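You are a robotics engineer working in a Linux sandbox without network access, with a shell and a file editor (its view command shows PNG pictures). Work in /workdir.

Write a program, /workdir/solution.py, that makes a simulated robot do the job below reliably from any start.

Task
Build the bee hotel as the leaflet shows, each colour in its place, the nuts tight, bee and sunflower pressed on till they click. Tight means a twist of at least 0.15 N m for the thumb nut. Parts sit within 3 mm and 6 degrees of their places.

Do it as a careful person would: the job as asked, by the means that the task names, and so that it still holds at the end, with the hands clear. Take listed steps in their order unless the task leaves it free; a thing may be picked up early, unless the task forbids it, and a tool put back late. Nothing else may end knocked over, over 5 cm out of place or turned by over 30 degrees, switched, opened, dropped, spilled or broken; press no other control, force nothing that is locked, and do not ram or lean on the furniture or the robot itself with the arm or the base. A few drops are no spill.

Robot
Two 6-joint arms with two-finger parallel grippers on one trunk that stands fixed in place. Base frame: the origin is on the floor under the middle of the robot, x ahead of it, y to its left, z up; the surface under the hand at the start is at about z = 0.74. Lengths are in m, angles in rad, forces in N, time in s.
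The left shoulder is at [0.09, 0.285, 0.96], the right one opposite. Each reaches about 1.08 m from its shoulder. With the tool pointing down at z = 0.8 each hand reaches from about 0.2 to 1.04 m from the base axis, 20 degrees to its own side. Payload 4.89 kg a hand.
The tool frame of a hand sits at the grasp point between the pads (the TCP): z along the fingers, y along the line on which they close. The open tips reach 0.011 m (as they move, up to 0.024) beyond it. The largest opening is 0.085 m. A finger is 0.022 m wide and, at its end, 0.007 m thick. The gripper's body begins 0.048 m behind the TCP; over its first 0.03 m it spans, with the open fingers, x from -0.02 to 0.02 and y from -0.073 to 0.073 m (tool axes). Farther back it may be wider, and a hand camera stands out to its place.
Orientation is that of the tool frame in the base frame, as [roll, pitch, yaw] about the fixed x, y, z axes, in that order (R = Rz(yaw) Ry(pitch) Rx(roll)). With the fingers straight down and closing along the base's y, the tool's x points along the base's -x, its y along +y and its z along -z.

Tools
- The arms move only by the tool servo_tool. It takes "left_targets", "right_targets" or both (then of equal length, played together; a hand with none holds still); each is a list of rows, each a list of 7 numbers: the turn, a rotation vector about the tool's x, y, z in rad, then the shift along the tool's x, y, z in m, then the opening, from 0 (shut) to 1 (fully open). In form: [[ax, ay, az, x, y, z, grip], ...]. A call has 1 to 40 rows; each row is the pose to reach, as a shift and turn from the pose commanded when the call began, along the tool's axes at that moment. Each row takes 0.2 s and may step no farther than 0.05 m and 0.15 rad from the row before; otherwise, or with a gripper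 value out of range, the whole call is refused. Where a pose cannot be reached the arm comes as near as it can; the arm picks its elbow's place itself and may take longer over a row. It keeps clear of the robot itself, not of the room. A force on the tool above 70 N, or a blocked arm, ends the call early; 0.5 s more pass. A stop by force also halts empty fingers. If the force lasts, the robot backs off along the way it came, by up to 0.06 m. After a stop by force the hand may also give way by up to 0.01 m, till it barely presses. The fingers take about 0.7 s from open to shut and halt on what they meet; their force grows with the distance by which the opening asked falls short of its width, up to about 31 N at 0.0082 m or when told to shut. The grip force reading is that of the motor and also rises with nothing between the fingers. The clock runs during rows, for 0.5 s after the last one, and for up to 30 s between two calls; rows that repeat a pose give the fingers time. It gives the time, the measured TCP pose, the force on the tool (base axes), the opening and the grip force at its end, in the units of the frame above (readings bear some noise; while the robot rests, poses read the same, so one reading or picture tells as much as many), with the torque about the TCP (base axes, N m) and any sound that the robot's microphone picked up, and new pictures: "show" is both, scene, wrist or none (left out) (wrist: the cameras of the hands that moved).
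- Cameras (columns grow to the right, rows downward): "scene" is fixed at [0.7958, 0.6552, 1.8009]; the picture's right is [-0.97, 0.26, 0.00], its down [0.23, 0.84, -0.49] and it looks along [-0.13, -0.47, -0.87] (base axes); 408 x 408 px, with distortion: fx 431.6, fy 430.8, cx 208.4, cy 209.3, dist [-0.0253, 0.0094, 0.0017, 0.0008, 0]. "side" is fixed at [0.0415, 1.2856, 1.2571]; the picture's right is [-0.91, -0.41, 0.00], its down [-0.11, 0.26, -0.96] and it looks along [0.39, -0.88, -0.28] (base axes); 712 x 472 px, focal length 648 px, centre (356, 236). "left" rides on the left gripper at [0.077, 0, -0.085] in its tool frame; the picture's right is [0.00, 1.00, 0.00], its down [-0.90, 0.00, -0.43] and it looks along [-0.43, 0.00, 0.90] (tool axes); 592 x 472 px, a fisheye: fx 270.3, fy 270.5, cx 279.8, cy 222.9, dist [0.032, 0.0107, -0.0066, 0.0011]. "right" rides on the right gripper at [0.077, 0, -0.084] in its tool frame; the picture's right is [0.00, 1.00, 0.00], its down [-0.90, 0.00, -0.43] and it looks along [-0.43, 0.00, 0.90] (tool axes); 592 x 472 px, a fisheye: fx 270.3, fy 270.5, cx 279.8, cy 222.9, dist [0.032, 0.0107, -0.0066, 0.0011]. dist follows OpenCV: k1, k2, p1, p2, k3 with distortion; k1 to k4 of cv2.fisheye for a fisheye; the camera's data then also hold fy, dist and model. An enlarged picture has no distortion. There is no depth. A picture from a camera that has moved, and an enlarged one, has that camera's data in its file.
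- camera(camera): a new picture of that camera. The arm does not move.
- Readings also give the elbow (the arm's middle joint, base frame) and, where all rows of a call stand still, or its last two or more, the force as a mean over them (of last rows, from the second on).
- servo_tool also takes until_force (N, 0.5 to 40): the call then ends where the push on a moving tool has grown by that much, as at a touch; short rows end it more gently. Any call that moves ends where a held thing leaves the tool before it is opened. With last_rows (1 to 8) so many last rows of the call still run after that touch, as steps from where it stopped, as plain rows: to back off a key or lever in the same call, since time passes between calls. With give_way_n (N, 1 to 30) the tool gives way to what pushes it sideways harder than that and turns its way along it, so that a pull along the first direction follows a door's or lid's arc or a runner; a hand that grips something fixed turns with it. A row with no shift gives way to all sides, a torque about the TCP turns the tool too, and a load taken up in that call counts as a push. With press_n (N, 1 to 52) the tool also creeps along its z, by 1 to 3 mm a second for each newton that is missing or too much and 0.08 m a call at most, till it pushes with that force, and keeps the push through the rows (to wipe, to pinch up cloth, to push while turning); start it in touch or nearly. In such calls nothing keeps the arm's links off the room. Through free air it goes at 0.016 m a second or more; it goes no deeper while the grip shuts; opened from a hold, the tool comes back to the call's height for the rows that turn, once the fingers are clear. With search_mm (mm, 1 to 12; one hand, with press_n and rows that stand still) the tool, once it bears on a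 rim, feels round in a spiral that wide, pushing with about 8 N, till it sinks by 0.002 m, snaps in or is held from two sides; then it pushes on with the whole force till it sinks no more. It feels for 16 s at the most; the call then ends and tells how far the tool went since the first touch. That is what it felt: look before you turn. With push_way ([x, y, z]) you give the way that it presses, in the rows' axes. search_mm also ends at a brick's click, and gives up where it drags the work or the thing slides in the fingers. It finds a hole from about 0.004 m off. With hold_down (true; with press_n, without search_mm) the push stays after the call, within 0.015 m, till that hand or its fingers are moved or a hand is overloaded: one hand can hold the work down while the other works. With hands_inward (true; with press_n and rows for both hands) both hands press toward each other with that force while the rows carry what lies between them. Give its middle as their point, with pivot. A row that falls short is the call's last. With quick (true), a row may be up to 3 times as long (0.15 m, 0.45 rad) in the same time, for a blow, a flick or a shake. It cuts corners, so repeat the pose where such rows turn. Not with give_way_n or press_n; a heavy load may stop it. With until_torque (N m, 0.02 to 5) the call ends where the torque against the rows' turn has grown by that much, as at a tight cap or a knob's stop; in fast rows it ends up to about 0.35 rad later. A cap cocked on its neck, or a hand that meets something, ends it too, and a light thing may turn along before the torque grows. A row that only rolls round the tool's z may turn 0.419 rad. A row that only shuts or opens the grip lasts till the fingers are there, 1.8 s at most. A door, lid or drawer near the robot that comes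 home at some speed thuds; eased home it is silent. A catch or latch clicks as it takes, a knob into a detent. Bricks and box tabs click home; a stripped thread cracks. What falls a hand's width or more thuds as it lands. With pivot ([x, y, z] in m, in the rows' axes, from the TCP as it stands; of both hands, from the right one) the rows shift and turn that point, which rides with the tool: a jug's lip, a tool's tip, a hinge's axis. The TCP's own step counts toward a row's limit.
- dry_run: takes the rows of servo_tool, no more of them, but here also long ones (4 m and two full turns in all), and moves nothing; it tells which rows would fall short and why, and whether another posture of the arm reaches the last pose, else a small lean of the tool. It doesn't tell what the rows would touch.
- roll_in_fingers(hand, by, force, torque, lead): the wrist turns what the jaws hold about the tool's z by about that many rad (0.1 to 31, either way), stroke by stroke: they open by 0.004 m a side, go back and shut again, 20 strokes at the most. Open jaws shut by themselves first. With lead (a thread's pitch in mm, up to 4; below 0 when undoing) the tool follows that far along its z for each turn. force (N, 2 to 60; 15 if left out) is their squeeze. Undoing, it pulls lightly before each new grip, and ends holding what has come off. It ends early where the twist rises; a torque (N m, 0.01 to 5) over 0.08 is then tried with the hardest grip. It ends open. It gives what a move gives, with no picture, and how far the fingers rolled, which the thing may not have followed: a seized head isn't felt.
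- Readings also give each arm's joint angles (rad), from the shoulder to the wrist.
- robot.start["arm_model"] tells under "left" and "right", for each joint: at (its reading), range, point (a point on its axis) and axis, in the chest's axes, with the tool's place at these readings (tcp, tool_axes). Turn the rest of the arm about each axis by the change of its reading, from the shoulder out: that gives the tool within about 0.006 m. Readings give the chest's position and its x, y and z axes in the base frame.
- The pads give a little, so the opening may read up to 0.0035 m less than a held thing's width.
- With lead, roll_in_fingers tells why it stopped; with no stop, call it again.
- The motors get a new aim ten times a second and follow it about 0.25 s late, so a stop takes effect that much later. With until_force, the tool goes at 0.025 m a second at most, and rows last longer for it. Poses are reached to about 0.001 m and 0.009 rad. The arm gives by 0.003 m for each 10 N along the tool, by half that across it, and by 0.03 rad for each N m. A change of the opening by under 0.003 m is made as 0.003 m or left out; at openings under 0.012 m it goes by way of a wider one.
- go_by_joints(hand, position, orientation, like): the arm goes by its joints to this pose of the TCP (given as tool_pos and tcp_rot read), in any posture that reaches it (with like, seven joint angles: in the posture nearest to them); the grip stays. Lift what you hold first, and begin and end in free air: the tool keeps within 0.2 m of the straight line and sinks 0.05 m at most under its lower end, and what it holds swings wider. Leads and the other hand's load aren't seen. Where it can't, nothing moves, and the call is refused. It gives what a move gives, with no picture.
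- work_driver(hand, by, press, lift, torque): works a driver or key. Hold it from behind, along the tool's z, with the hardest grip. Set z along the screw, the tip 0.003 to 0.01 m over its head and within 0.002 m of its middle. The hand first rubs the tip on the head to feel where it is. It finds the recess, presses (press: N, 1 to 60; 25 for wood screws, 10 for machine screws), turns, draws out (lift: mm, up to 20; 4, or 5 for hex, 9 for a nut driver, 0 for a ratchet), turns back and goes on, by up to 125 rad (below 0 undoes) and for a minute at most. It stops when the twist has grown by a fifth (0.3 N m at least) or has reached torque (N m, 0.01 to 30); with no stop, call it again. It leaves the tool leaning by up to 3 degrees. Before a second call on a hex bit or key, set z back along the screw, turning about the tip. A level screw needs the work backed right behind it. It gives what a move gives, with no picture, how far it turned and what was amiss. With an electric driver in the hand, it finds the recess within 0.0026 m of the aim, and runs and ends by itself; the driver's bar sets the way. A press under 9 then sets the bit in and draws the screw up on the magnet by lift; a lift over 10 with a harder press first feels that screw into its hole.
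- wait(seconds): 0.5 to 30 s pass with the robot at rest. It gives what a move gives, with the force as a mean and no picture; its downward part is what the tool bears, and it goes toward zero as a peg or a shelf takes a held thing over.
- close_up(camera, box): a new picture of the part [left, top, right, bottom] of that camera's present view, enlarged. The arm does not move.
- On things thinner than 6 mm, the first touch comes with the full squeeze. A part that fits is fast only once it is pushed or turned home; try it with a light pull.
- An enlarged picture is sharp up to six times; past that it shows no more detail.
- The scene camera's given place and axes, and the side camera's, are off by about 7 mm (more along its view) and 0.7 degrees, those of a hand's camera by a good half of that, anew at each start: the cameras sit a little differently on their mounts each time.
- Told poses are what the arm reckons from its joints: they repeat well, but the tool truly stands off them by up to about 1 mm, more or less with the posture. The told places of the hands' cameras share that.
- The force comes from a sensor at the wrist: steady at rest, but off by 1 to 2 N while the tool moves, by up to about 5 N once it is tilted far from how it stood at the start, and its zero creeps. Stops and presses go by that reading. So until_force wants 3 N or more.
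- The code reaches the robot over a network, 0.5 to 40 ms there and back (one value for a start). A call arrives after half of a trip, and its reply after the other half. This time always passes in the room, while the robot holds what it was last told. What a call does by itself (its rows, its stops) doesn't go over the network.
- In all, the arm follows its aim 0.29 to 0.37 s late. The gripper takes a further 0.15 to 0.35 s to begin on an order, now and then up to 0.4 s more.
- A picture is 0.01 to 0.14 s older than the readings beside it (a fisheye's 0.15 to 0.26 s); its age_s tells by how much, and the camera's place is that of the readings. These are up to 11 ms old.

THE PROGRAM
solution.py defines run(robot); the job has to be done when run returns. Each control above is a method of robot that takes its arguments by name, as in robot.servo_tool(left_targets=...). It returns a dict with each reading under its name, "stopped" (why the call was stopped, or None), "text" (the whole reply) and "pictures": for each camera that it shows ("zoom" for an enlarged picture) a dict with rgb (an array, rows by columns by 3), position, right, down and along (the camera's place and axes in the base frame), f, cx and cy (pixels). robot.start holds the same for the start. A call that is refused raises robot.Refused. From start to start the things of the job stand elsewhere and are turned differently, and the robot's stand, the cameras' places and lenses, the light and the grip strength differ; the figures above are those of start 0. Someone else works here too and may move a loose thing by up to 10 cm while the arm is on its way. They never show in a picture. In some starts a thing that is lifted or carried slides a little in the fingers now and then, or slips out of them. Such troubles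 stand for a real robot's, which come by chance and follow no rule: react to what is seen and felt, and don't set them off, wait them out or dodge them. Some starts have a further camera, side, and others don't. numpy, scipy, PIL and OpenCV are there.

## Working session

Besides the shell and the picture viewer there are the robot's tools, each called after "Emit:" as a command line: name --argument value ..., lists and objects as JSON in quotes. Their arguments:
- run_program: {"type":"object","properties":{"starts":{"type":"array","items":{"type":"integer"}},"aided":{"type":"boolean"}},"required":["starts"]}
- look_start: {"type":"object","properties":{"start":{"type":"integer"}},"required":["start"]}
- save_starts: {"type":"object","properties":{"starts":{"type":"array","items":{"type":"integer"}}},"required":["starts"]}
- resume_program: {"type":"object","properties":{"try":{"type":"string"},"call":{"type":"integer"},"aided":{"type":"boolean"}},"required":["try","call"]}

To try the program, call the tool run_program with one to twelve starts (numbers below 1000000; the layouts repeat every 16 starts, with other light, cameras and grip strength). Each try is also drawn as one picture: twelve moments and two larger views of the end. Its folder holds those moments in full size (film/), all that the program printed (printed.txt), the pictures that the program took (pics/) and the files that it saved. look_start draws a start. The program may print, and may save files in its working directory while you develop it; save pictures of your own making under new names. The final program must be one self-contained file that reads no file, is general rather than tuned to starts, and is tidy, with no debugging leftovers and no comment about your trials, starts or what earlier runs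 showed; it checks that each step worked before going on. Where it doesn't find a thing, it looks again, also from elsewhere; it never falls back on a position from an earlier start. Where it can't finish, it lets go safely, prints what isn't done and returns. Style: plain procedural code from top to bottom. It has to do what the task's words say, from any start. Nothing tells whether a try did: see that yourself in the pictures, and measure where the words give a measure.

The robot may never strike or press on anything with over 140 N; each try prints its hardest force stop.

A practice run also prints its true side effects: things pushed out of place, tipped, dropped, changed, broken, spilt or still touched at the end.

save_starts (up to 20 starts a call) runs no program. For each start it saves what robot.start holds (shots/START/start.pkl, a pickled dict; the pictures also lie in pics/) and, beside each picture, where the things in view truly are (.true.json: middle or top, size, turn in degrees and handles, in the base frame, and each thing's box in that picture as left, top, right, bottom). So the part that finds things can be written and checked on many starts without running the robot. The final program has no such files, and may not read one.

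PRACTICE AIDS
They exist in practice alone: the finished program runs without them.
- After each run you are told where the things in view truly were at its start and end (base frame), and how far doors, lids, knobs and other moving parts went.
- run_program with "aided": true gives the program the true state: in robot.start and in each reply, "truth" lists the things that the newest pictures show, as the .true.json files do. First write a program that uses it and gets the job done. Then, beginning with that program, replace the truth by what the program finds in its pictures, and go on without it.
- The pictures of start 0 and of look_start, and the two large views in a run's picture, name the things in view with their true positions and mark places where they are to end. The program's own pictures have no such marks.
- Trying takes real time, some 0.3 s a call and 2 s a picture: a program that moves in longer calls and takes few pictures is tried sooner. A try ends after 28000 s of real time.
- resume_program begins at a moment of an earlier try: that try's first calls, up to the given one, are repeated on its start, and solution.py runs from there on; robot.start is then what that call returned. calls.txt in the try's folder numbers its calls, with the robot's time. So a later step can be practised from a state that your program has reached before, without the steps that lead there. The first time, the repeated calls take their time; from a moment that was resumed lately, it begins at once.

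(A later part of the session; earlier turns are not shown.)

```bash
cd /workdir/dev/src; cat 10_shapes.py 20_vision.py
```

```text
"""Builds the bee hotel: canes, wall slats, rim, thumb nuts, sunflower and bee.

Lengths are in mm and poses are 4 x 4 matrices in the base frame; only the calls to the
robot use metres. A thing's own frame has its origin under its middle, with z up.
"""
import cv2
import numpy as np
from numpy.linalg import inv, norm
from scipy.spatial import ConvexHull
from scipy.spatial.transform import Rotation

HANDS = ('left', 'right')
UP = np.array([0.0, 0.0, 1.0])


# ---------------------------------------------------------------- geometry

def frame(x=0.0, y=0.0, z=0.0, yaw=0.0):
    c, s = np.cos(yaw), np.sin(yaw)
    return np.array([[c, -s, 0, x], [s, c, 0, y], [0, 0, 1, z], [0, 0, 0, 1.0]])


def twist(six):
    """The pose that turns by six[:3] (a rotation vector) and shifts by six[3:]."""
    pose = np.eye(4)
    pose[:3, :3] = Rotation.from_rotvec(six[:3]).as_matrix()
    pose[:3, 3] = six[3:]
    return pose


def carried(pose, points):
    return points @ pose[:3, :3].T + pose[:3, 3]


def raised(pose, height):
    return frame(z=height) @ pose


def yaw_of(pose):
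    return np.arctan2(pose[1, 0], pose[0, 0])


def lean_of(pose):
    return np.arccos(np.clip(pose[2, 2], -1, 1))


def wrapped(angle):
    return (angle + np.pi) % (2 * np.pi) - np.pi


def polar(radius, degrees):
    return radius * np.cos(np.radians(degrees)), radius * np.sin(np.radians(degrees))


def oval(a, b=None, at=(0, 0), turn=0.0, corners=32):
    t = np.arange(corners) * 2 * np.pi / corners
    return np.c_[a * np.cos(t), (b or a) * np.sin(t)] @ frame(yaw=turn)[:2, :2].T + at


def hexagon(apothem):
    return oval(apothem / np.cos(np.pi / 6), turn=np.pi / 6, corners=6)


def oblong(x0, x1, y0, y1):
    return np.array([[x0, y0], [x1, y0], [x1, y1], [x0, y1]], float)


def at_height(outline, z):
    return np.c_[outline, np.full(len(outline), float(z))]


def along(path, gap):
    """Evenly spread points on a closed path, and the path's direction at each."""
    points, ways = [], []
    for a, b in zip(path, np.roll(path, -1, 0)):
        count = max(1 if len(path) > 6 else 6, round(norm(b - a) / gap))
        points.append(a + np.outer((np.arange(count) + 0.5) / count, b - a))
        ways.append(np.tile((b - a) / norm(b - a), (count, 1)))
    return np.vstack(points), np.vstack(ways)


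def body(outline, z0, z1, top=None):
    """A convex body: its faces, for sight lines, and points all over it, for clearances."""
    low, high = at_height(outline, z0), at_height(outline if top is None else top, z1)
    faces = np.unique(ConvexHull(np.vstack([low, high])).equations.round(5), axis=0)
    rings = [low + (high - low) * t for t in np.linspace(0, 1, int((z1 - z0) / 9) + 2)]
    rings += [high.mean(0) + (high - high.mean(0)) * t for t in (0.25, 0.5, 0.75)]
    points = np.vstack([np.vstack([ring, along(ring, 5)[0]]) for ring in rings])
    keep = np.unique((points / 3).round(), axis=0, return_index=True)[1]
    return dict(faces=faces, points=points[keep], corners=np.vstack([low, high]))


def hidden(points, eye, pose, bodies, margin):
    """Which points the bodies, grown by the margin, hide from the eye."""
    points, eye = carried(inv(pose), points), carried(inv(pose), eye)
    result = np.zeros(len(points), bool)
    for one in bodies:
        normals, offsets = one['faces'][:, :3], one['faces'][:, 3]
        rate = (eye - points) @ normals.T + 1e-9
        t = (margin - offsets - points @ normals.T) / rate
        result |= np.where(rate < 0, t, 0).max(1).clip(0) < np.where(rate > 0, t, 1).min(1)
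    return result


# ---------------------------------------------------------------- the kit
# bodies: convex pieces.  walls: upright outlines, seen as silhouettes.  lines: edges between
# two colours.  paint: (colour, weight, outline, height), with weights below 0 for "not here".

STUD_RADIUS = 61.5
STUD_ANGLES = (90, 210, 330)
SOCKETS = [(0, 0)] + [polar(29, a) for a in range(0, 360, 60)]
STUDS = [polar(STUD_RADIUS, a) for a in STUD_ANGLES]
PEGS = [polar(STUD_RADIUS, a) for a in (30, 150)]
SLAT = np.array([[-40, -5], [40, -5], [34.3, 5], [-34.3, 5]])
WINGS = [oval(7.5, 3.6, (-1, 4.8 * side), -0.48 * side, 20) for side in (1, -1)]
PETALS = np.array([polar(r, a + b) for a in range(0, 360, 36)
                   for r, b in ((18.7, 0), (17.0, 10.5), (14.3, 18), (17.0, 25.5))])
RIM_SIDES = [np.vstack([np.roll(hexagon(78), -k, 0)[:2], np.roll(hexagon(46), -k, 0)[1::-1]])
             for k in range(6)]

SHAPES = {
    'cane': dict(
        bodies=[body(oval(11.8, corners=16), 0.8, 53.6)],
        walls=[(oval(11.8), 0.8, 53.6)],
        lines=[at_height(oval(5), 55)],
        paint=[('own', 0.6, oval(8), 55), ('own', 0.2, oval(8), 38), ('own', 0.2, oval(8), 20),
               ('own', -0.3, oval(1.5), 55), ('own', -0.5, oval(16), 55)]),
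    'slat': dict(
        bodies=[body(SLAT, 0, 66)],
        walls=[(SLAT, 0, 66)],
        lines=[],
        paint=[('own', 0.7, oblong(-33, 33, -2.5, 2.5), 66), ('own', 0.3, oblong(-33, 33, -2.5, 2.5), 45),
               ('own', -0.7, oblong(-46, 46, -10, 10), 66)]),
    'rim': dict(
        bodies=[body(side, 0, 9) for side in RIM_SIDES] + [body(oval(2, at=p, corners=6), 9, 15) for p in PEGS],
        walls=[(hexagon(78), 0, 9), (hexagon(46)[::-1], 0, 9)],
        lines=[at_height(oval(3.6, at=p, corners=12), 9) for p in STUDS],
        paint=[('teal', 0.45, hexagon(74.5), 9), ('teal', 0.45, hexagon(49), 9),
               ('teal', -0.5, hexagon(83), 9), ('teal', -0.5, hexagon(41), 9)]
        + [('black', 0.03, oval(16, 3.5, polar(62, a), np.radians(a + 90)), 9) for a in (240, 300)]
        + [('black', 0.013, oval(1.5, at=p), 9) for p in STUDS]),
    'nut': dict(
        bodies=[body(oval(12.9, corners=16), 4.6, 13.4), body(oval(6, corners=8), 0, 4.6)],
        walls=[(oval(12.9), 4.6, 13.4)],
        lines=[at_height(oval(3.3), 14)],
        paint=[('yellow', 0.5, oval(6), 14), ('yellow', 0.5, oval(10), 14), ('yellow', -0.6, oval(17.5), 8),
               ('brown', -0.5, oval(5.5), 14), ('black', -0.5, oval(8), 14), ('white', -0.5, oval(6), 14)]),
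    'sunflower': dict(
        bodies=[body(oval(14.3, corners=10, turn=np.pi / 10), 0, 3.3), body(oval(7.5, corners=16), 3.3, 13.4)],
        walls=[(PETALS, 0, 3.3), (oval(7.5), 3.3, 13.4)],
        lines=[],
        paint=[('yellow', 0.4, oval(12.5), 3), ('yellow', 0.1, oval(16, corners=10), 3), ('brown', 0.5, oval(4), 14),
               ('yellow', -0.1, oval(18, corners=10, turn=np.pi / 10), 3), ('yellow', -0.5, oval(23), 3)]),
    'bee': dict(
        bodies=[body(oval(16, 8.4, corners=16), 0, 10.5)],
        walls=[(oval(16, 8.4), 0, 10.5)],
        lines=[at_height(wing, 14.9) for wing in WINGS],
        paint=[('white', 0.2, oval(4.5, 1.5, (-1, 4.8 * side), -0.48 * side), 15) for side in (1, -1)]
        + [('black', 0.2, oval(1, 3, (13, 0)), 11), ('black', 0.1, oval(0.5, 2, (-14, 0)), 10),
           ('yellow', 0.15, oval(0.5, 4, (8.7, 0)), 13), ('yellow', 0.15, oval(0.5, 4, (-10, 0)), 12),
           ('table', 0.6, oval(23, 17), 8), ('table', -0.6, oval(12, 5), 11), ('yellow', -0.4, oval(1, 3, (13, 0)), 11)]),
    'board': dict(
        bodies=[body(hexagon(82), 0, 16), body(hexagon(47), 16, 46), body(oblong(-13, 13, 85, 120), 0, 5)]
        + [body(oval(3, at=p, corners=8), 16, 90) for p in STUDS],
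        walls=[(hexagon(82), 0, 16), (hexagon(47), 16, 46)],
        lines=[at_height(oval(12.3, at=p, corners=24), 46) for p in SOCKETS] + [at_height(hexagon(70.85), 16)],
        paint=[('brown', 0.6, hexagon(77), 16), ('brown', 0.2, oblong(-8, 8, 98, 114), 5),
               ('wood', 0.2, hexagon(44), 46), ('brown', -0.6, hexagon(89), 10)]),
    'rack': dict(
        bodies=[body(oblong(-52, 52, -60, 60), 0, 18)],
        walls=[(oblong(-52, 52, -60, 60), 0.5, 18)],
        lines=[],
        paint=[('wood', 0.6, oblong(-47, 47, -55, 55), 18), ('wood', -0.6, oblong(-60, 60, -68, 68), 14)]),
    'leaflet': dict(
        bodies=[body(oblong(0, 200, -211, 211), 0, 262, oblong(148, 152, -211, 211))],
        walls=[],
        lines=[np.array([[0, -211, 2], [150, -211, 263], [150, 211, 263], [0, 211, 2.0]])],
        paint=[('white', 0.25, oblong(z * 0.577 - 1, z * 0.577 + 1, -204, 204), z) for z in (8, 60)]
        + [('white', 0.125, oval(1, 4, (z * 0.577, y)), z) for z in (8, 60) for y in (-202, 202)]
        + [('white', -0.125, oval(1, 4, (z * 0.577, y)), z) for z in (8, 60) for y in (-224, 224)]
        + [('white', -0.5, oblong(-12, -10, -204, 204), 0)]),
    'table': dict(
        bodies=[], walls=[], lines=[],
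        paint=[('table', 1.0, oblong(-380, 380, -630, 630), 0), ('table', -1.0, oblong(-420, 420, -670, 670), 0)]),
}
RACK_SLOTS = [frame(0, y, 8) for y in (-42, 0, 42)]

# The things on the table. One that rests in a rack or on the board has that as its holder,
# and its pose is then given in the holder's frame.
things = []


def new_thing(kind, colour=None, pose=None, holder=None):
    return dict(kind=kind, colour=colour, pose=np.eye(4) if pose is None else pose, holder=holder, done=False)


def pose_of(thing):
    return thing['pose'] if thing['holder'] is None else pose_of(thing['holder']) @ thing['pose']


def set_pose(thing, pose):
    thing['pose'] = pose if thing['holder'] is None else inv(pose_of(thing['holder'])) @ pose


def load_of(holder):
    return [thing for thing in things if thing['holder'] is holder]


def name_of(thing):
    return ' '.join(word for word in (thing['colour'], thing['kind']) if word)


def first(kind):
    return next((thing for thing in things if thing['kind'] == kind), None)


def others_than(thing):
    return [other for other in things if other is not thing]


# ---------------------------------------------------------------- pictures

# Ranges of lightness, red over green and blue over green, as logarithms against the table top.
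COLOURS = {
    'table': ((-0.9, 0.6), (-0.05, 0.05), (-0.06, 0.06)),
    'green': ((-1.6, 0.6), (-1.0, -0.07), (-2.0, -0.14)),
    'teal': ((-1.2, 0.6), (-2.0, -0.17), (0.02, 1.0)),
    'beige': ((-0.75, 0.6), (0.0, 0.21), (-0.42, -0.14)),
    'wood': ((-0.8, 0.6), (0.035, 0.2), (-0.32, -0.05)),
    'brown': ((-2.0, -0.5), (0.11, 1.0), (-0.42, 0.1)),
    'yellow': ((-1.3, 0.9), (0.02, 0.6), (-3.0, -0.45)),
    'white': ((-0.7, 0.9), (-0.13, 0.04), (0.05, 0.3)),
    'black': ((-5.0, -0.75), (-0.4, 0.13), (-0.3, 0.5)),
}
SOFTNESS = (0.25, 0.05, 0.06)

camera_error = {hand: np.eye(4) for hand in HANDS}    # true camera pose in the frame of the told one
table_tint = {}                                       # the table's hue as each camera sees it
table_height = {hand: 740.0 for hand in HANDS}        # as each arm reckons it


def fingertip_reach(opening):
    """How far the fingertips stand beyond the TCP; the fingers swing on 57 mm links."""
    return np.sqrt(57.1 ** 2 - (opening / 2 - 4.9) ** 2) - 32.5


def gripper_boxes(opening):
    """The hand as boxes (x0, x1, y0, y1, z0, z1) in the tool frame; mirror them in y for the rest."""
    tip, y = fingertip_reach(opening), opening / 2
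    return np.array([
        [-11, 11, y, y + 7, tip - 38, tip], [-8, 8, y, y + 13, tip - 38, tip - 6],
        [-13, 13, y, y + 19, tip - 44, tip - 34], [-15, 15, y, y + 32, tip - 60, tip - 42],
        [-20, 20, min(y, 10), min(y + 48, 70), tip - 76, tip - 56], [-20, 20, 0, 72, -100, -48],
        [-42, 42, 0, 44, -190, -96], [-60, 60, 0, 60, -310, -180],
        [62, 99, 0, 14, -118, -81], [-56, -30, 0, 17, -122, -79]], float)


def camera_pose(pic):
    return pic['told'] @ camera_error[pic['hand']]


def project(pic, points, camera=None):
    q = carried(inv(camera_pose(pic) if camera is None else camera), points)
    off_axis = np.hypot(q[:, 0], q[:, 1]) + 1e-9
    angle = np.arctan2(off_axis, q[:, 2])
    return q[:, :2] * (lens_radius(pic, angle) / off_axis)[:, None] * pic['focal'] + pic['centre']


def lens_radius(pic, angle):
    if pic['fisheye'] is None:
        return np.tan(np.minimum(angle, 1.5))
    return angle * np.polyval([*pic['fisheye'][::-1], 1], np.minimum(angle, 1.5) ** 2)


def sight_lines(pic, pixels):
    """Unit vectors, in the base frame, along which these pixels look."""
    flat = (pixels - pic['centre']) / pic['focal']
    radius = norm(flat, axis=1) + 1e-9
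    angles = np.linspace(0, 1.45, 400)
    angle = np.interp(radius, lens_radius(pic, angles), angles)
    return np.c_[flat * (np.sin(angle) / radius)[:, None], np.cos(angle)] @ camera_pose(pic)[:3, :3].T


def sample(image, pixels):
    return cv2.remap(image, pixels.astype(np.float32), None, cv2.INTER_LINEAR)


def prepare(raw, hand, tool, opening):
    """A hand camera's picture with its geometry, the part that the gripper leaves clear, and its tints."""
    u, _, vt = np.linalg.svd(np.c_[raw['right'], raw['down'], raw['along']])
    told = frame(*np.array(raw['position']) * 1000)
    told[:3, :3] = u @ vt
    pic = dict(hand=hand, told=told, tool=tool, centre=np.array([raw['cx'], raw['cy']]),
               focal=np.array([raw['f'], raw.get('fy', raw['f'])]),
               fisheye=raw['dist'] if raw.get('model') == 'fisheye' else None,
               rgb=cv2.GaussianBlur(raw['rgb'].astype(np.float32), (0, 0), 0.8), shares={})
    height, width = raw['rgb'].shape[:2]
    grid = np.stack(np.meshgrid(np.arange(2, width, 4), np.arange(2, height, 4)), -1)
    rays = sight_lines(pic, grid.reshape(-1, 2))
    eye = camera_pose(pic)[:3, 3]
    signs = np.array([[1, 0, 0], [-1, 0, 0], [0, 1, 0], [0, -1, 0], [0, 0, 1], [0, 0, -1]])
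    boxes = [dict(faces=np.c_[signs * [1, side, 1], -b[1::2].repeat(2) * [1, 0, 1, 0, 1, 0]
                              + b[::2].repeat(2) * [0, 1, 0, 1, 0, 1]])
             for b in gripper_boxes(opening)[:6] for side in (1, -1)]
    clear = ~hidden(eye + 400 * rays, eye, tool, boxes, 1.0)
    if pic['fisheye'] is not None:
        clear &= rays @ told[:3, 2] > np.cos(1.03)
    small = cv2.erode(clear.reshape(grid.shape[:2]).astype(np.float32), np.ones((3, 3)))
    pic['clear'] = cv2.resize(small, (width, height))
    logs = np.log(pic['rgb'] + 8)
    tints = np.dstack([logs[..., 1], logs[..., 0] - logs[..., 1], logs[..., 2] - logs[..., 1]])
    seen = tints[2::4, 2::4].reshape(-1, 3)[clear]
    if hand not in table_tint:
        table_tint[hand] = np.median(tints[2::4, 2::4].reshape(-1, 3)[clear & (rays[:, 2] < -0.85)], axis=0)[1:]
    hue = table_tint[hand]
    for _ in range(3):
        bare = (norm(seen[:, 1:] - hue, axis=1) < 0.045) & (seen[:, 0] > np.percentile(seen[:, 0], 90) - 0.7)
        if bare.sum() > 200:
            hue = np.median(seen[bare, 1:], axis=0)
    lightness = np.percentile(seen[bare, 0], 60) if bare.sum() > 200 else np.percentile(seen[:, 0], 85)
    pic['tints'] = (tints - np.r_[lightness, hue]).astype(np.float32)
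    return pic


def share_of(pic, colour):
    """For each pixel, from 0 to 1, how far it has this colour."""
    if colour not in pic['shares']:
        share = 1.0
        for k, ((low, high), soft) in enumerate(zip(COLOURS[colour], SOFTNESS)):
            tint = pic['tints'][..., k]
            share = share * np.clip(np.minimum(tint - low, high - tint) / soft + 0.5, 0, 1)
        pic['shares'][colour] = share
    return pic['shares'][colour]


# ---------------------------------------------------------------- finding things by their colours

def paint_of(thing):
    """The colours of a thing, and of what rests in it, as (colour, weight, points in its frame)."""
    marks = []
    for one in [thing] + load_of(thing):
        place = np.eye(4) if one is thing else one['pose']
        for colour, weight, outline, z in SHAPES[one['kind']]['paint']:
            points = at_height(outline, z)
            points = along(points, 2)[0] if len(outline) < 10 else points
            marks.append((one['colour'] if colour == 'own' else colour, weight, carried(place, points)))
    total = sum(weight for _, weight, _ in marks if weight > 0)
    return [(colour, weight / total, points) for colour, weight, points in marks]


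def plan_view(pics, colour, z, xs, ys):
    """A map of a colour on the level z above the table, merged from all the pictures."""
    total, weights = 0.0, 1e-3
    for pic in pics:
        key = (z, xs[0], ys[0], len(xs), len(ys))
        if key not in pic.setdefault('levels', {}):
            points = np.stack(np.meshgrid(xs, ys, [table_height[pic['hand']] + z], indexing='ij'), -1).reshape(-1, 3)
            pixels = project(pic, points).reshape(len(xs), len(ys), 2).astype(np.float32)
            steepness = (pic['told'][2, 3] - points[:, 2]) / norm(points - pic['told'][:3, 3], axis=1)
            weight = sample(pic['clear'], pixels) * (steepness ** 4).reshape(len(xs), len(ys))
            pic['levels'][key] = pixels, weight.astype(np.float32)
        pixels, weight = pic['levels'][key]
        total, weights = total + weight * sample(share_of(pic, colour), pixels), weights + weight
    return (total / weights).astype(np.float32)


def match(pics, thing, area, cell, yaws, base=0.0, avoid=()):
    """The upright pose, with its middle within the area, at which the thing's colours fit best."""
    marks = paint_of(thing)
    half = int(max(norm(points[:, :2], axis=1).max() for _, _, points in marks) / cell) + 1
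    xs = np.arange(area[0] - half * cell, area[1] + (half + 1) * cell, cell)
    ys = np.arange(area[2] - half * cell, area[3] + (half + 1) * cell, cell)
    layers = {}
    for colour, weight, points in marks:
        layers.setdefault((colour, round(points[:, 2].mean() + base)), []).append((weight, points))
    maps = {key: plan_view(pics, *key, xs, ys) for key in layers}
    xs, ys = xs[half:-half], ys[half:-half]
    taken = np.zeros((len(xs), len(ys)), np.uint8)
    for other in avoid:
        for one in SHAPES[other['kind']]['bodies']:
            corners = (carried(pose_of(other), one['corners'])[:, :2] - [xs[0], ys[0]]) / cell
            cv2.fillConvexPoly(taken, cv2.convexHull(corners[:, ::-1].round().astype(np.int32)), 1)
    taken = cv2.dilate(taken, np.ones((3, 3), np.uint8), iterations=max(1, int(7 / cell)))
    best = -np.inf, None
    for yaw in yaws:
        score = -9.0 * taken
        for key, parts in layers.items():
            kernel = np.zeros((2 * half + 1, 2 * half + 1), np.float32)
            for weight, points in parts:
                cells = (carried(frame(yaw=yaw), points)[:, :2] / cell).round().astype(int) + half
                np.add.at(kernel, (cells[:, 0], cells[:, 1]), weight / len(points))
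            score = score + cv2.matchTemplate(maps[key], kernel, cv2.TM_CCORR)
        i, j = np.unravel_index(score.argmax(), score.shape)
        if score[i, j] > best[0]:
            best = float(score[i, j]), frame(xs[i], ys[j], table_height[pics[0]['hand']] + base, yaw)
    return best


def around(pose, radius):
    return pose[0, 3] - radius, pose[0, 3] + radius, pose[1, 3] - radius, pose[1, 3] + radius


# ---------------------------------------------------------------- measuring things by their edges

def edges_in_view(pic, thing, pose, others):
    """Points on those edges of a thing that the picture should show, in the thing's frame, with directions."""
    shape = SHAPES[thing['kind']]
    eye = camera_pose(pic)[:3, 3]
    own_eye = carried(inv(pose), eye)
    found = [along(line, 3) for line in shape['lines']]
    for outline, z0, z1 in shape['walls']:
        sides = np.roll(outline, -1, 0) - outline
        facing = (sides[:, ::-1] * [1, -1] * (own_eye[:2] - outline)).sum(1) > 0
        for z, sign in ((z0, 1), (z1, -1)):
            points, ways = along(at_height(outline, z), 3)
            shown = sign * (ways[:, 1::-1] * [1, -1] * (own_eye - points)[:, :2]).sum(1) * (own_eye[2] - z) > 0
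            found.append((points[shown], ways[shown]))
        for corner in outline[facing != np.roll(facing, 1)]:
            zs = np.arange(z0 + 1.5, z1 - 1, 2.5)
            if norm(own_eye[:2] - corner) > 0.15 * abs(own_eye[2]):
                found.append((np.c_[np.tile(corner, (len(zs), 1)), zs], np.tile(UP, (len(zs), 1))))
    points, ways = (np.vstack(part) for part in zip(*found))
    world = carried(pose, points)
    keep = ~hidden(world, eye, pose, shape['bodies'], -0.3) & (sample(pic['clear'], project(pic, world)[None])[0] > 0.99)
    for other in others:
        place = pose @ other['pose'] if other['holder'] is thing else pose_of(other)
        if norm(place[:2, 3] - pose[:2, 3]) < 260:
            keep &= ~hidden(world, eye, place, SHAPES[other['kind']]['bodies'], 0.3 if other is thing['holder'] else 1.2)
    return points[keep], ways[keep]


def edge_pixels(pic, pose, points, ways):
    """Where edge points appear, the direction across the edge at each, and the pixels to a mm."""
    pixels = project(pic, carried(pose, points))
    run = project(pic, carried(pose, points + 0.1 * ways)) - pixels
    across = run[:, ::-1] * [1, -1] / (norm(run, axis=1, keepdims=True) + 1e-12)
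    return pixels, across, pic['focal'][0] / norm(carried(pose, points).mean(0) - pic['told'][:3, 3])


def edge_gaps(pic):
    """For eight directions, each pixel's distance from the nearest edge that faces that way."""
    if 'gaps' not in pic:
        smooth = cv2.GaussianBlur(pic['rgb'], (0, 0), 1.0)
        dx, dy = (cv2.Sobel(smooth, cv2.CV_32F, *way, scale=4) for way in ((1, 0), (0, 1)))
        channel = np.hypot(dx, dy).argmax(2)[..., None]
        dx, dy = (np.take_along_axis(slope, channel, 2)[..., 0] for slope in (dx, dy))
        level = max(20.0, 2.5 * float(np.percentile(np.hypot(dx, dy), 35)))
        edges = cv2.Canny(dx.astype(np.int16), dy.astype(np.int16), level, 1.6 * level, L2gradient=True) > 0
        facing = np.arctan2(dy, dx)
        pic['gaps'] = np.array([cv2.distanceTransform(np.uint8(~edges | (abs(np.sin(facing - a)) > 0.33)), cv2.DIST_L2, 3)
                                for a in np.arange(8) * np.pi / 8])
    return pic['gaps']


def search(pic, thing, guess, spans, axes=None):
    """Tries all twists within the spans, and gives the pose whose edges lie best on the picture's."""
    axes = guess if axes is None else axes
    points, ways = edges_in_view(pic, thing, guess, others_than(thing))
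    if len(points) < 8:
        return guess
    points, ways = points[::len(points) // 120 + 1], ways[::len(points) // 120 + 1]
    _, across, scale = edge_pixels(pic, guess, points, ways)
    facing = np.round(np.arctan2(across[:, 1], across[:, 0]) * 8 / np.pi).astype(int) % 8
    local, gaps = carried(inv(axes) @ guess, points), edge_gaps(pic)
    steps = [0.8 / norm(local, axis=1).max()] * 3 + [0.7] * 3
    values = [np.arange(-(span // step), span // step + 1) * step for span, step in zip(spans, steps)]
    turns, shifts = (np.stack(np.meshgrid(*part), -1).reshape(-1, 3) for part in (values[:3], values[3:]))
    best = -np.inf, None
    for turn in turns:
        moved = (carried(twist([*turn, 0, 0, 0]), local) + shifts[:, None]).reshape(-1, 3)
        pixels = project(pic, carried(axes, moved)).round().clip(0, np.array(gaps.shape[:0:-1]) - 1).astype(int)
        gap = gaps[np.tile(facing, len(shifts)), pixels[:, 1], pixels[:, 0]].clip(0, 99).reshape(len(shifts), -1)
        changes = np.c_[np.tile(turn, (len(shifts), 1)), shifts]
        score = np.exp(-0.5 * (gap / max(1.2, 0.45 * scale)) ** 2).mean(1) - 0.03 * norm(changes / np.maximum(spans, 1e-6), axis=1)
        if score.max() > best[0]:
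            best = score.max(), changes[score.argmax()]
    return axes @ twist(best[1]) @ inv(axes) @ guess


def observe(pic, thing, pose, window, others):
    """Looks across each expected edge, window mm to both sides, for the sharpest change of colour."""
    points, ways = edges_in_view(pic, thing, pose, others)
    if len(points) == 0:
        return dict(pic=pic, points=points, pixels=np.zeros((0, 2)), across=np.zeros((0, 2)), expected=0, scale=1.0)
    pixels, across, scale = edge_pixels(pic, pose, points, ways)
    run = across[:, ::-1] * [-1, 1]
    width = max(2.0, window * scale)
    steps = np.arange(-width - 1, width + 1.01, 0.5)
    lines = pixels[:, None] + across[:, None] * steps[:, None]
    profile = sum(sample(pic['rgb'], lines + run[:, None] * shift) for shift in (-1.5, 0, 1.5)) / 3
    change = norm(profile[:, 2:] - profile[:, :-2], axis=2)
    before, here, after = change[:, :-2], change[:, 1:-1], change[:, 2:]
    peaks = here * (here >= before) * (here >= after)
    k = np.arange(len(points)), np.argmax(np.sqrt(peaks) * np.exp(-0.5 * (steps[2:-2] / width) ** 2), axis=1)
    offset = steps[2:-2][k[1]] + 0.25 * (before - after)[k] / np.minimum((before - 2 * here + after)[k], -1e-6)
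    good = peaks[k] > max(2.0, 2.2 * np.percentile(change, 20))
    return dict(pic=pic, points=points[good], pixels=(pixels + across * offset[:, None])[good],
                across=across[good], expected=len(points), scale=scale)


def misses(seen, pose, camera=None):
    """How far, in mm, the observed edges lie from where this pose puts them."""
    pixels = project(seen['pic'], carried(pose, seen['points']), camera)
    return ((pixels - seen['pixels']) * seen['across']).sum(1) / seen['scale']


def solve(residuals, start, slack, noise):
    """Robust least squares for a correction whose parts are each expected within their slack of 0."""
    slack = np.array(slack, float)
    free = slack > 0

    def spread(x):
        full = np.zeros(len(slack))
        full[free] = x * slack[free]
        return full

    x = start[free] / slack[free]
    for _ in range(3):
        r = residuals(spread(x)) / noise
        slope = np.array([residuals(spread(x + 1e-3 * unit)) / noise - r for unit in np.eye(len(x))]).T / 1e-3
        step = np.zeros(len(x))
        for _ in range(6):
            weighted = slope.T * 0.5 / (1 + (r + slope @ step) ** 2)
            step = -np.linalg.solve(weighted @ slope + np.eye(len(x)), weighted @ r + x)
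        x = x + step
    return spread(x)


def measure(pics, thing, guess, slack, windows=(1.2, 0.8, 0.5), axes=None):
    """Fits a thing's edges. The correction is a twist in the given axes, or in the thing's own.

    Returns the pose, and the share and the number of the expected edge points that were found there."""
    axes = guess if axes is None else axes
    others = others_than(thing)
    six = np.zeros(6)

    def posed(change):
        return axes @ twist(change) @ inv(axes) @ guess

    for window in windows:
        seen = [observe(pic, thing, posed(six), window, others) for pic in pics]
        if sum(len(one['points']) for one in seen) < 8:
            return guess, 0.0, 0
        six = solve(lambda change: np.concatenate([misses(one, posed(change)) for one in seen]),
                    six, slack, max(0.2, window / 3))
    hits = sum(int((abs(misses(one, posed(six))) < max(0.35, 0.7 / one['scale'])).sum()) for one in seen)
    return posed(six), hits / sum(one['expected'] for one in seen), hits
```

```bash
cd /workdir/dev/src; cat 30_arms.py 40_plan.py 45_leaflet.py
```

```text
# ---------------------------------------------------------------- the arms

FULL_OPENING = 85.0
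LONGEST_STRETCH = 806.0      # from the shoulder to the end of the forearm
WIDEST_ROLL = 2.9
CARRY_HEIGHT = 108.0         # of whatever hangs lowest, above the table

link = {}
hands = {hand: dict(new_thing('hand'), asked=FULL_OPENING) for hand in HANDS}


class Trouble(Exception):
    """A step did not work; the message says how."""


def take_readings(reply):
    for hand, state in hands.items():
        if hand + '_tool_pos' in reply:
            state['pose'] = frame(*np.array(reply[hand + '_tool_pos']) * 1000)
            state['pose'][:3, :3] = Rotation.from_euler('xyz', reply[hand + '_tcp_rot']).as_matrix()
            state['opening'] = reply[hand + '_grip_width'] * 1000
            state['force'] = np.array(reply[hand + '_ft_force'])


def call(control, **arguments):
    try:
        reply = getattr(link['robot'], control)(**arguments)
    except link['robot'].Refused as refusal:
        raise Trouble(f'{control} was refused: {refusal}')
    take_readings(reply)
    return reply


def tool_of(hand):
    return hands[hand]['pose']


def other_hand(hand):
    return HANDS[1 - HANDS.index(hand)]


def pointing_down(yaw=0.0, tilt=0.0):
    """The tool's axes with the fingers down, then tilted about the line on which they close."""
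    return frame(yaw=yaw) @ twist([0, np.pi - tilt, 0, 0, 0, 0])


def posture(hand, tool):
    """The arm's pan and stretch, the wrist's roll, and the middles of the two wrist housings."""
    side = 1 if hand == 'left' else -1
    shoulder = hands[hand]['shoulder']
    wrist = tool[:3, 3] - 242 * tool[:3, 2] - shoulder
    pan = np.arctan2(wrist[1], wrist[0]) + side * np.arcsin(min(1.0, 134 / norm(wrist[:2])))
    across = np.array([-np.sin(pan), np.cos(pan), 0])
    ahead = np.cross(tool[:3, 2], across)
    ahead /= norm(ahead)
    housings = np.array([wrist - 100 * ahead, wrist - 100 * ahead + side * 134 * across])
    roll = np.arctan2(-tool[:3, 1] @ ahead, tool[:3, 1] @ np.cross(ahead, tool[:3, 2]))
    return pan, norm(housings[1]), roll, housings + shoulder


def reaches(hand, tool, spare=0.0):
    pan, stretch, roll, _ = posture(hand, tool)
    return 190 < stretch < LONGEST_STRETCH - spare and abs(roll) < WIDEST_ROLL - spare / 40 and abs(pan) < 1.25


def between(hand, start, goal, step):
    """Poses on a straight way, turning the way round that keeps the wrist within its range."""
    ends = []
    for pose in (start, goal):
        axis = np.cross(-UP, pose[:3, 2])
        lean = axis / (norm(axis) + 1e-12) * np.arccos(np.clip(-pose[2, 2], -1, 1))
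        yaw = yaw_of(twist([*-lean, 0, 0, 0]) @ pose @ inv(pointing_down()))
        pan, _, roll, _ = posture(hand, pose)
        ends.append(np.r_[lean, pose[:3, 3], pan + roll + wrapped(yaw - pan - roll)])
    change = ends[1] - ends[0]
    count = int(max(norm(change[3:6]) / step, (norm(change[:3]) + abs(change[6])) / 0.13)) + 1
    return [twist(e[:6]) @ pointing_down(e[6]) for e in np.linspace(ends[0], ends[1], count + 1)[1:]]


def play(hand, poses, **options):
    """Runs the tool through these poses, a row for each, in as many calls as that takes."""
    while True:
        rows = []
        for pose in poses[:40]:
            change = inv(tool_of(hand)) @ pose
            turn = Rotation.from_matrix(change[:3, :3]).as_rotvec()
            if norm(turn) > 2.7:
                break
            rows.append([*map(float, turn), *map(float, change[:3, 3] / 1000), hands[hand]['asked'] / FULL_OPENING])
        reply = call('servo_tool', **{hand + '_targets': rows}, **options)
        poses = poses[len(rows):]
        if reply['stopped'] or not poses:
            return reply


def move(hand, goal, step=40.0, **options):
    return play(hand, between(hand, tool_of(hand), goal, step) + [goal] * 2, **options)


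def set_opening(hand, opening):
    hands[hand]['asked'] = float(np.clip(opening, 0, FULL_OPENING))
    return play(hand, [tool_of(hand)] * 2)


# ---------------------------------------------------------------- keeping clear

def points_of(some_things):
    return np.vstack([np.zeros((0, 3))] + [carried(pose_of(thing), one['points'])
                                           for thing in some_things for one in SHAPES[thing['kind']]['bodies']])


def resting_things():
    return [thing for thing in things if all(thing['holder'] is not state for state in hands.values())]


def boxes_with_load(hand):
    """The hand's boxes, and one around what it holds."""
    boxes = gripper_boxes(max(hands[hand]['opening'], hands[hand]['asked']))
    for thing in load_of(hands[hand]):
        corners = carried(thing['pose'], np.vstack([one['corners'] for one in SHAPES[thing['kind']]['bodies']]))
        corners[:, 1] = abs(corners[:, 1])
        boxes = np.vstack([boxes, np.c_[corners.min(0) * [1, 0, 1], corners.max(0)].ravel()])
    return boxes


def corners_of(tool, boxes):
    return carried(tool, np.vstack([boxes[:, [i, 3, k]] * [1, side, 1] for i in (0, 1) for k in (4, 5) for side in (1, -1)]))


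def clearance(hand, tool, boxes, points):
    """The least gap, up to 40 mm, from the hand and wrist to these points, the table top and the walls."""
    local = carried(inv(tool), points)
    local = local[(norm(local[:, :2], axis=1) < 170) & (local[:, 2] < boxes[:, 5].max() + 40)]
    local[:, 1] = abs(local[:, 1])
    gaps = [norm(np.maximum(boxes[:, None, ::2] - local, local - boxes[:, None, 1::2]).clip(0), axis=2).min(initial=40)]
    gaps.append(corners_of(tool, boxes[3:10])[:, 2].min() - table_height[hand])
    housings = posture(hand, tool)[3]
    tall = points[points[:, 2] > housings[:, 2].min() - 110]
    gaps.append(norm(tall - housings[:, None], axis=2).min(initial=200) - 68)
    if first('table'):
        walls = first('table')['pose'][:2, 3] * [1, -1] + [400, 650]
        gaps.append((walls - corners_of(tool, boxes)[:, :2] * [1, -1]).min())
        gaps.append((walls - housings[:, :2] * [1, -1]).min() - 68)
    return min(gaps)


def at_carry_height(hand, tool, boxes, height=CARRY_HEIGHT):
    return raised(tool, max(0.0, table_height[hand] + height - corners_of(tool, boxes)[:, 2].min()))


def way_to(hand, goal):
    """Poses that lead up, over the things on the table, and down to the goal."""
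    start, boxes, points = tool_of(hand), boxes_with_load(hand), points_of(resting_things())
    best = -np.inf, None
    for height, pull in ((0, 0), (0, 60), (0, 140), (50, 0), (50, 140), (170, 0), (170, 220)):
        ends = [at_carry_height(hand, pose, boxes) for pose in (start, goal)]
        vias = [at_carry_height(hand, pose, boxes, CARRY_HEIGHT + height) for pose in ends]
        for via in vias:
            inward = hands[hand]['shoulder'][:2] - via[:2, 3]
            via[:2, 3] += inward / norm(inward) * min(pull, max(0.0, norm(inward) - 480))
        stops = [ends[0], *vias, ends[1]] if height or pull else ends
        across = [pose for a, b in zip(stops, stops[1:]) for pose in between(hand, a, b, 40)]
        if all(reaches(hand, pose, -5) for pose in across):
            gap = min(clearance(hand, pose, boxes, points) for pose in across)
            if gap > best[0]:
                best = gap, between(hand, start, ends[0], 30) + [ends[0]] + across + between(hand, ends[1], goal, 30)
            if gap > 14:
                break
    if best[0] < 3:
        raise Trouble(f'the {hand} hand has no clear way')
    return best[1]


def travel(hand, goal, opening=None):
    """Takes a hand to a pose in free air, after the other one has made room."""
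    if norm(tool_of(other_hand(hand))[:3, 3] - rest_pose(other_hand(hand))[:3, 3]) > 30:
        park(other_hand(hand))
    if opening is not None:
        hands[hand]['asked'] = opening
    near = raised(goal, 10)
    reply = play(hand, way_to(hand, near) + between(hand, near, goal, 5.5) + [goal] * 2)
    if reply['stopped'] or norm(tool_of(hand)[:3, 3] - goal[:3, 3]) > 8:
        raise Trouble(f'the {hand} hand was held up on its way: {reply["stopped"]}')


def rest_pose(hand):
    return frame(440, 450 if hand == 'left' else -450, 1050) @ pointing_down()


def park(hand):
    play(hand, way_to(hand, rest_pose(hand)))


# ---------------------------------------------------------------- planning a grasp

# width: between the pads.  tips: height of the fingertips on the part.  spare: extra opening to take it.
# seats: frames on the part whose y the fingers close along.  turns: that leave the part looking the same.
ALL_ROUND = np.radians(range(0, 360, 15))
GRIPS = {
    'cane': dict(width=23.6, tips=39.0, spare=14, seats=[frame(yaw=a) for a in ALL_ROUND], turns=ALL_ROUND),
    'slat': dict(width=10.0, tips=46.0, spare=11, seats=[frame(), frame(yaw=np.pi)], turns=[0]),
    'rim': dict(width=32.0, tips=1.8, spare=14, turns=[0],
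                seats=[frame(*polar(62, a), 0, np.radians(a + b)) for a in range(0, 360, 60) for b in (90, -90)]),
    'nut': dict(width=25.8, tips=3.5, spare=12, seats=[frame(yaw=a) for a in ALL_ROUND], turns=ALL_ROUND),
    'sunflower': dict(width=15.0, tips=5.0, spare=12, seats=[frame(yaw=a) for a in np.radians(range(0, 360, 18))],
                      turns=np.radians(range(0, 360, 36))),
    'bee': dict(width=16.8, tips=2.0, spare=12, seats=[frame(), frame(yaw=np.pi)], turns=[0]),
}
TILTS = (0.0, 0.15, -0.15, 0.3, -0.3, 0.45, -0.45, 0.6, -0.6, 0.75, -0.75)
HOVER = 55.0                 # the fingertips' height over a part while the camera looks at it


def grasp_at(kind, seat, tilt):
    """The tool's pose in the part's frame, with the lowest corner of a pad at the height meant for the tips."""
    grip = GRIPS[kind]
    pivot = grip['tips'] + 6 * np.cos(tilt) + 11 * abs(np.sin(tilt))
    return seat @ frame(z=pivot) @ pointing_down(0, tilt) @ frame(z=6 - fingertip_reach(grip['width']))


def cost_at(hand, tool, opening, points, rise):
    """How awkward a pose, and the way up from it, is: infinite where it is out of reach or too tight."""
    if not (reaches(hand, tool, 3) and reaches(hand, raised(tool, rise), 3)):
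        return np.inf
    gap = clearance(hand, tool, gripper_boxes(opening), points)
    _, stretch, roll, _ = posture(hand, tool)
    if gap < 1.0:
        return np.inf
    return 10 / gap + (roll / 3) ** 4 + (stretch / LONGEST_STRETCH) ** 30


def cheapest_plan(thing, targets, hands_allowed, tilts):
    """The best hand and grasp to bring a part to one of the target poses, and the turn that it gets there."""
    kind, grip, start = thing['kind'], GRIPS[thing['kind']], pose_of(thing)
    points = points_of([other for other in resting_things() if other is not thing])
    middle = first('board')['pose'][:3, 3]
    best = dict(cost=np.inf)
    for tilt in tilts:
        for hand in hands_allowed:
            known = {}
            for seat in grip['seats']:
                grasp = grasp_at(kind, seat, tilt)
                taking = 8 * abs(tilt)
                if taking < best['cost']:
                    taking += cost_at(hand, start @ grasp, grip['width'] + grip['spare'], points, CARRY_HEIGHT)
                for target in targets if taking < best['cost'] else ():
                    for turn in grip['turns']:
                        tool = target @ frame(yaw=turn) @ grasp
                        key = tuple(tool.round(3).ravel() + 0.0)
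                        if key not in known:
                            outward = (tool[:2, 3] - middle[:2]) @ tool[:2, 0] / max(30, norm(tool[:2, 3] - middle[:2]))
                            known[key] = 0.3 * (1 - outward) + cost_at(
                                hand, raised(tool, release_height(thing)), grip['width'] + 7, points,
                                table_height[hand] + CARRY_HEIGHT - target[2, 3])
                        if taking + known[key] < best['cost']:
                            best = dict(cost=taking + known[key], hand=hand, grasp=grasp, tilt=tilt,
                                        target=target @ frame(yaw=turn))
    return best


def release_height(thing):
    """Green canes go between others, so the fingers stay above those and let them slide the last bit."""
    return 56.8 - GRIPS['cane']['tips'] if thing['colour'] == 'green' else 0.0


def free_spots(thing):
    """Poses on the table, within easy reach of both hands if possible, with room all round."""
    points = points_of(others_than(thing))[::3, :2]
    table = first('table')['pose']
    size = norm(points_of([dict(thing, holder=None, pose=np.eye(4))])[:, :2], axis=1).max()
    spots = []
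    for x in np.arange(-400 + size + 50, 200, 25) + table[0, 3]:
        for y in np.arange(-300, 301, 25):
            room = norm(points - [x, y], axis=1).min() - size
            farthest = max(norm(state['shoulder'][:2] - [x, y]) for state in hands.values())
            if room > 25 and x > 380:
                spots.append((min(room, 80) - max(0.0, farthest - 820), x, y))
    return [frame(x, y, table[2, 3], yaw_of(pose_of(thing))) for _, x, y in sorted(spots, reverse=True)[:3]]


def plan_for(thing, target):
    """A plan that fits the part straight away, or else one that sets it down within better reach."""
    plan = cheapest_plan(thing, [target], HANDS, TILTS[:1] if thing['kind'] == 'nut' else TILTS[:7])
    if plan['cost'] < 12:
        return dict(plan, final=True)
    relay = cheapest_plan(thing, free_spots(thing), HANDS, TILTS)
    if thing.get('relayed') and plan['cost'] < np.inf or relay['cost'] == np.inf:
        if plan['cost'] == np.inf:
            raise Trouble(f'no hand can get at the {name_of(thing)}')
        return dict(plan, final=True)
    return dict(relay, final=False)


# ---------------------------------------------------------------- what the leaflet shows

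CANE_FLOOR, GROOVE_FLOOR = 16.0, 6.0
RIM_SEAT = GROOVE_FLOOR + 66
RIM_TOP = RIM_SEAT + 9

# In the leaflet's order: the kind and colour of each part, and its place in the board's frame.
STEPS = (
    [('cane', 'brown', frame(0, 0, CANE_FLOOR))]
    + [('cane', colour, frame(*polar(29, first_angle + a), CANE_FLOOR))
       for colour, first_angle in (('beige', 0), ('green', 60)) for a in (0, 120, 240)]
    + [('slat', colour, frame(*polar(65.5, first_angle + a), GROOVE_FLOOR, np.radians(first_angle + a + 90)))
       for colour, first_angle in (('yellow', 0), ('white', 60)) for a in (0, 120, 240)]
    + [('rim', None, frame(0, 0, RIM_SEAT))]
    + [('nut', None, frame(*stud, RIM_TOP)) for stud in STUDS]
    + [('sunflower', None, frame(*PEGS[1], RIM_TOP)), ('bee', None, frame(*PEGS[0], RIM_TOP))])
```

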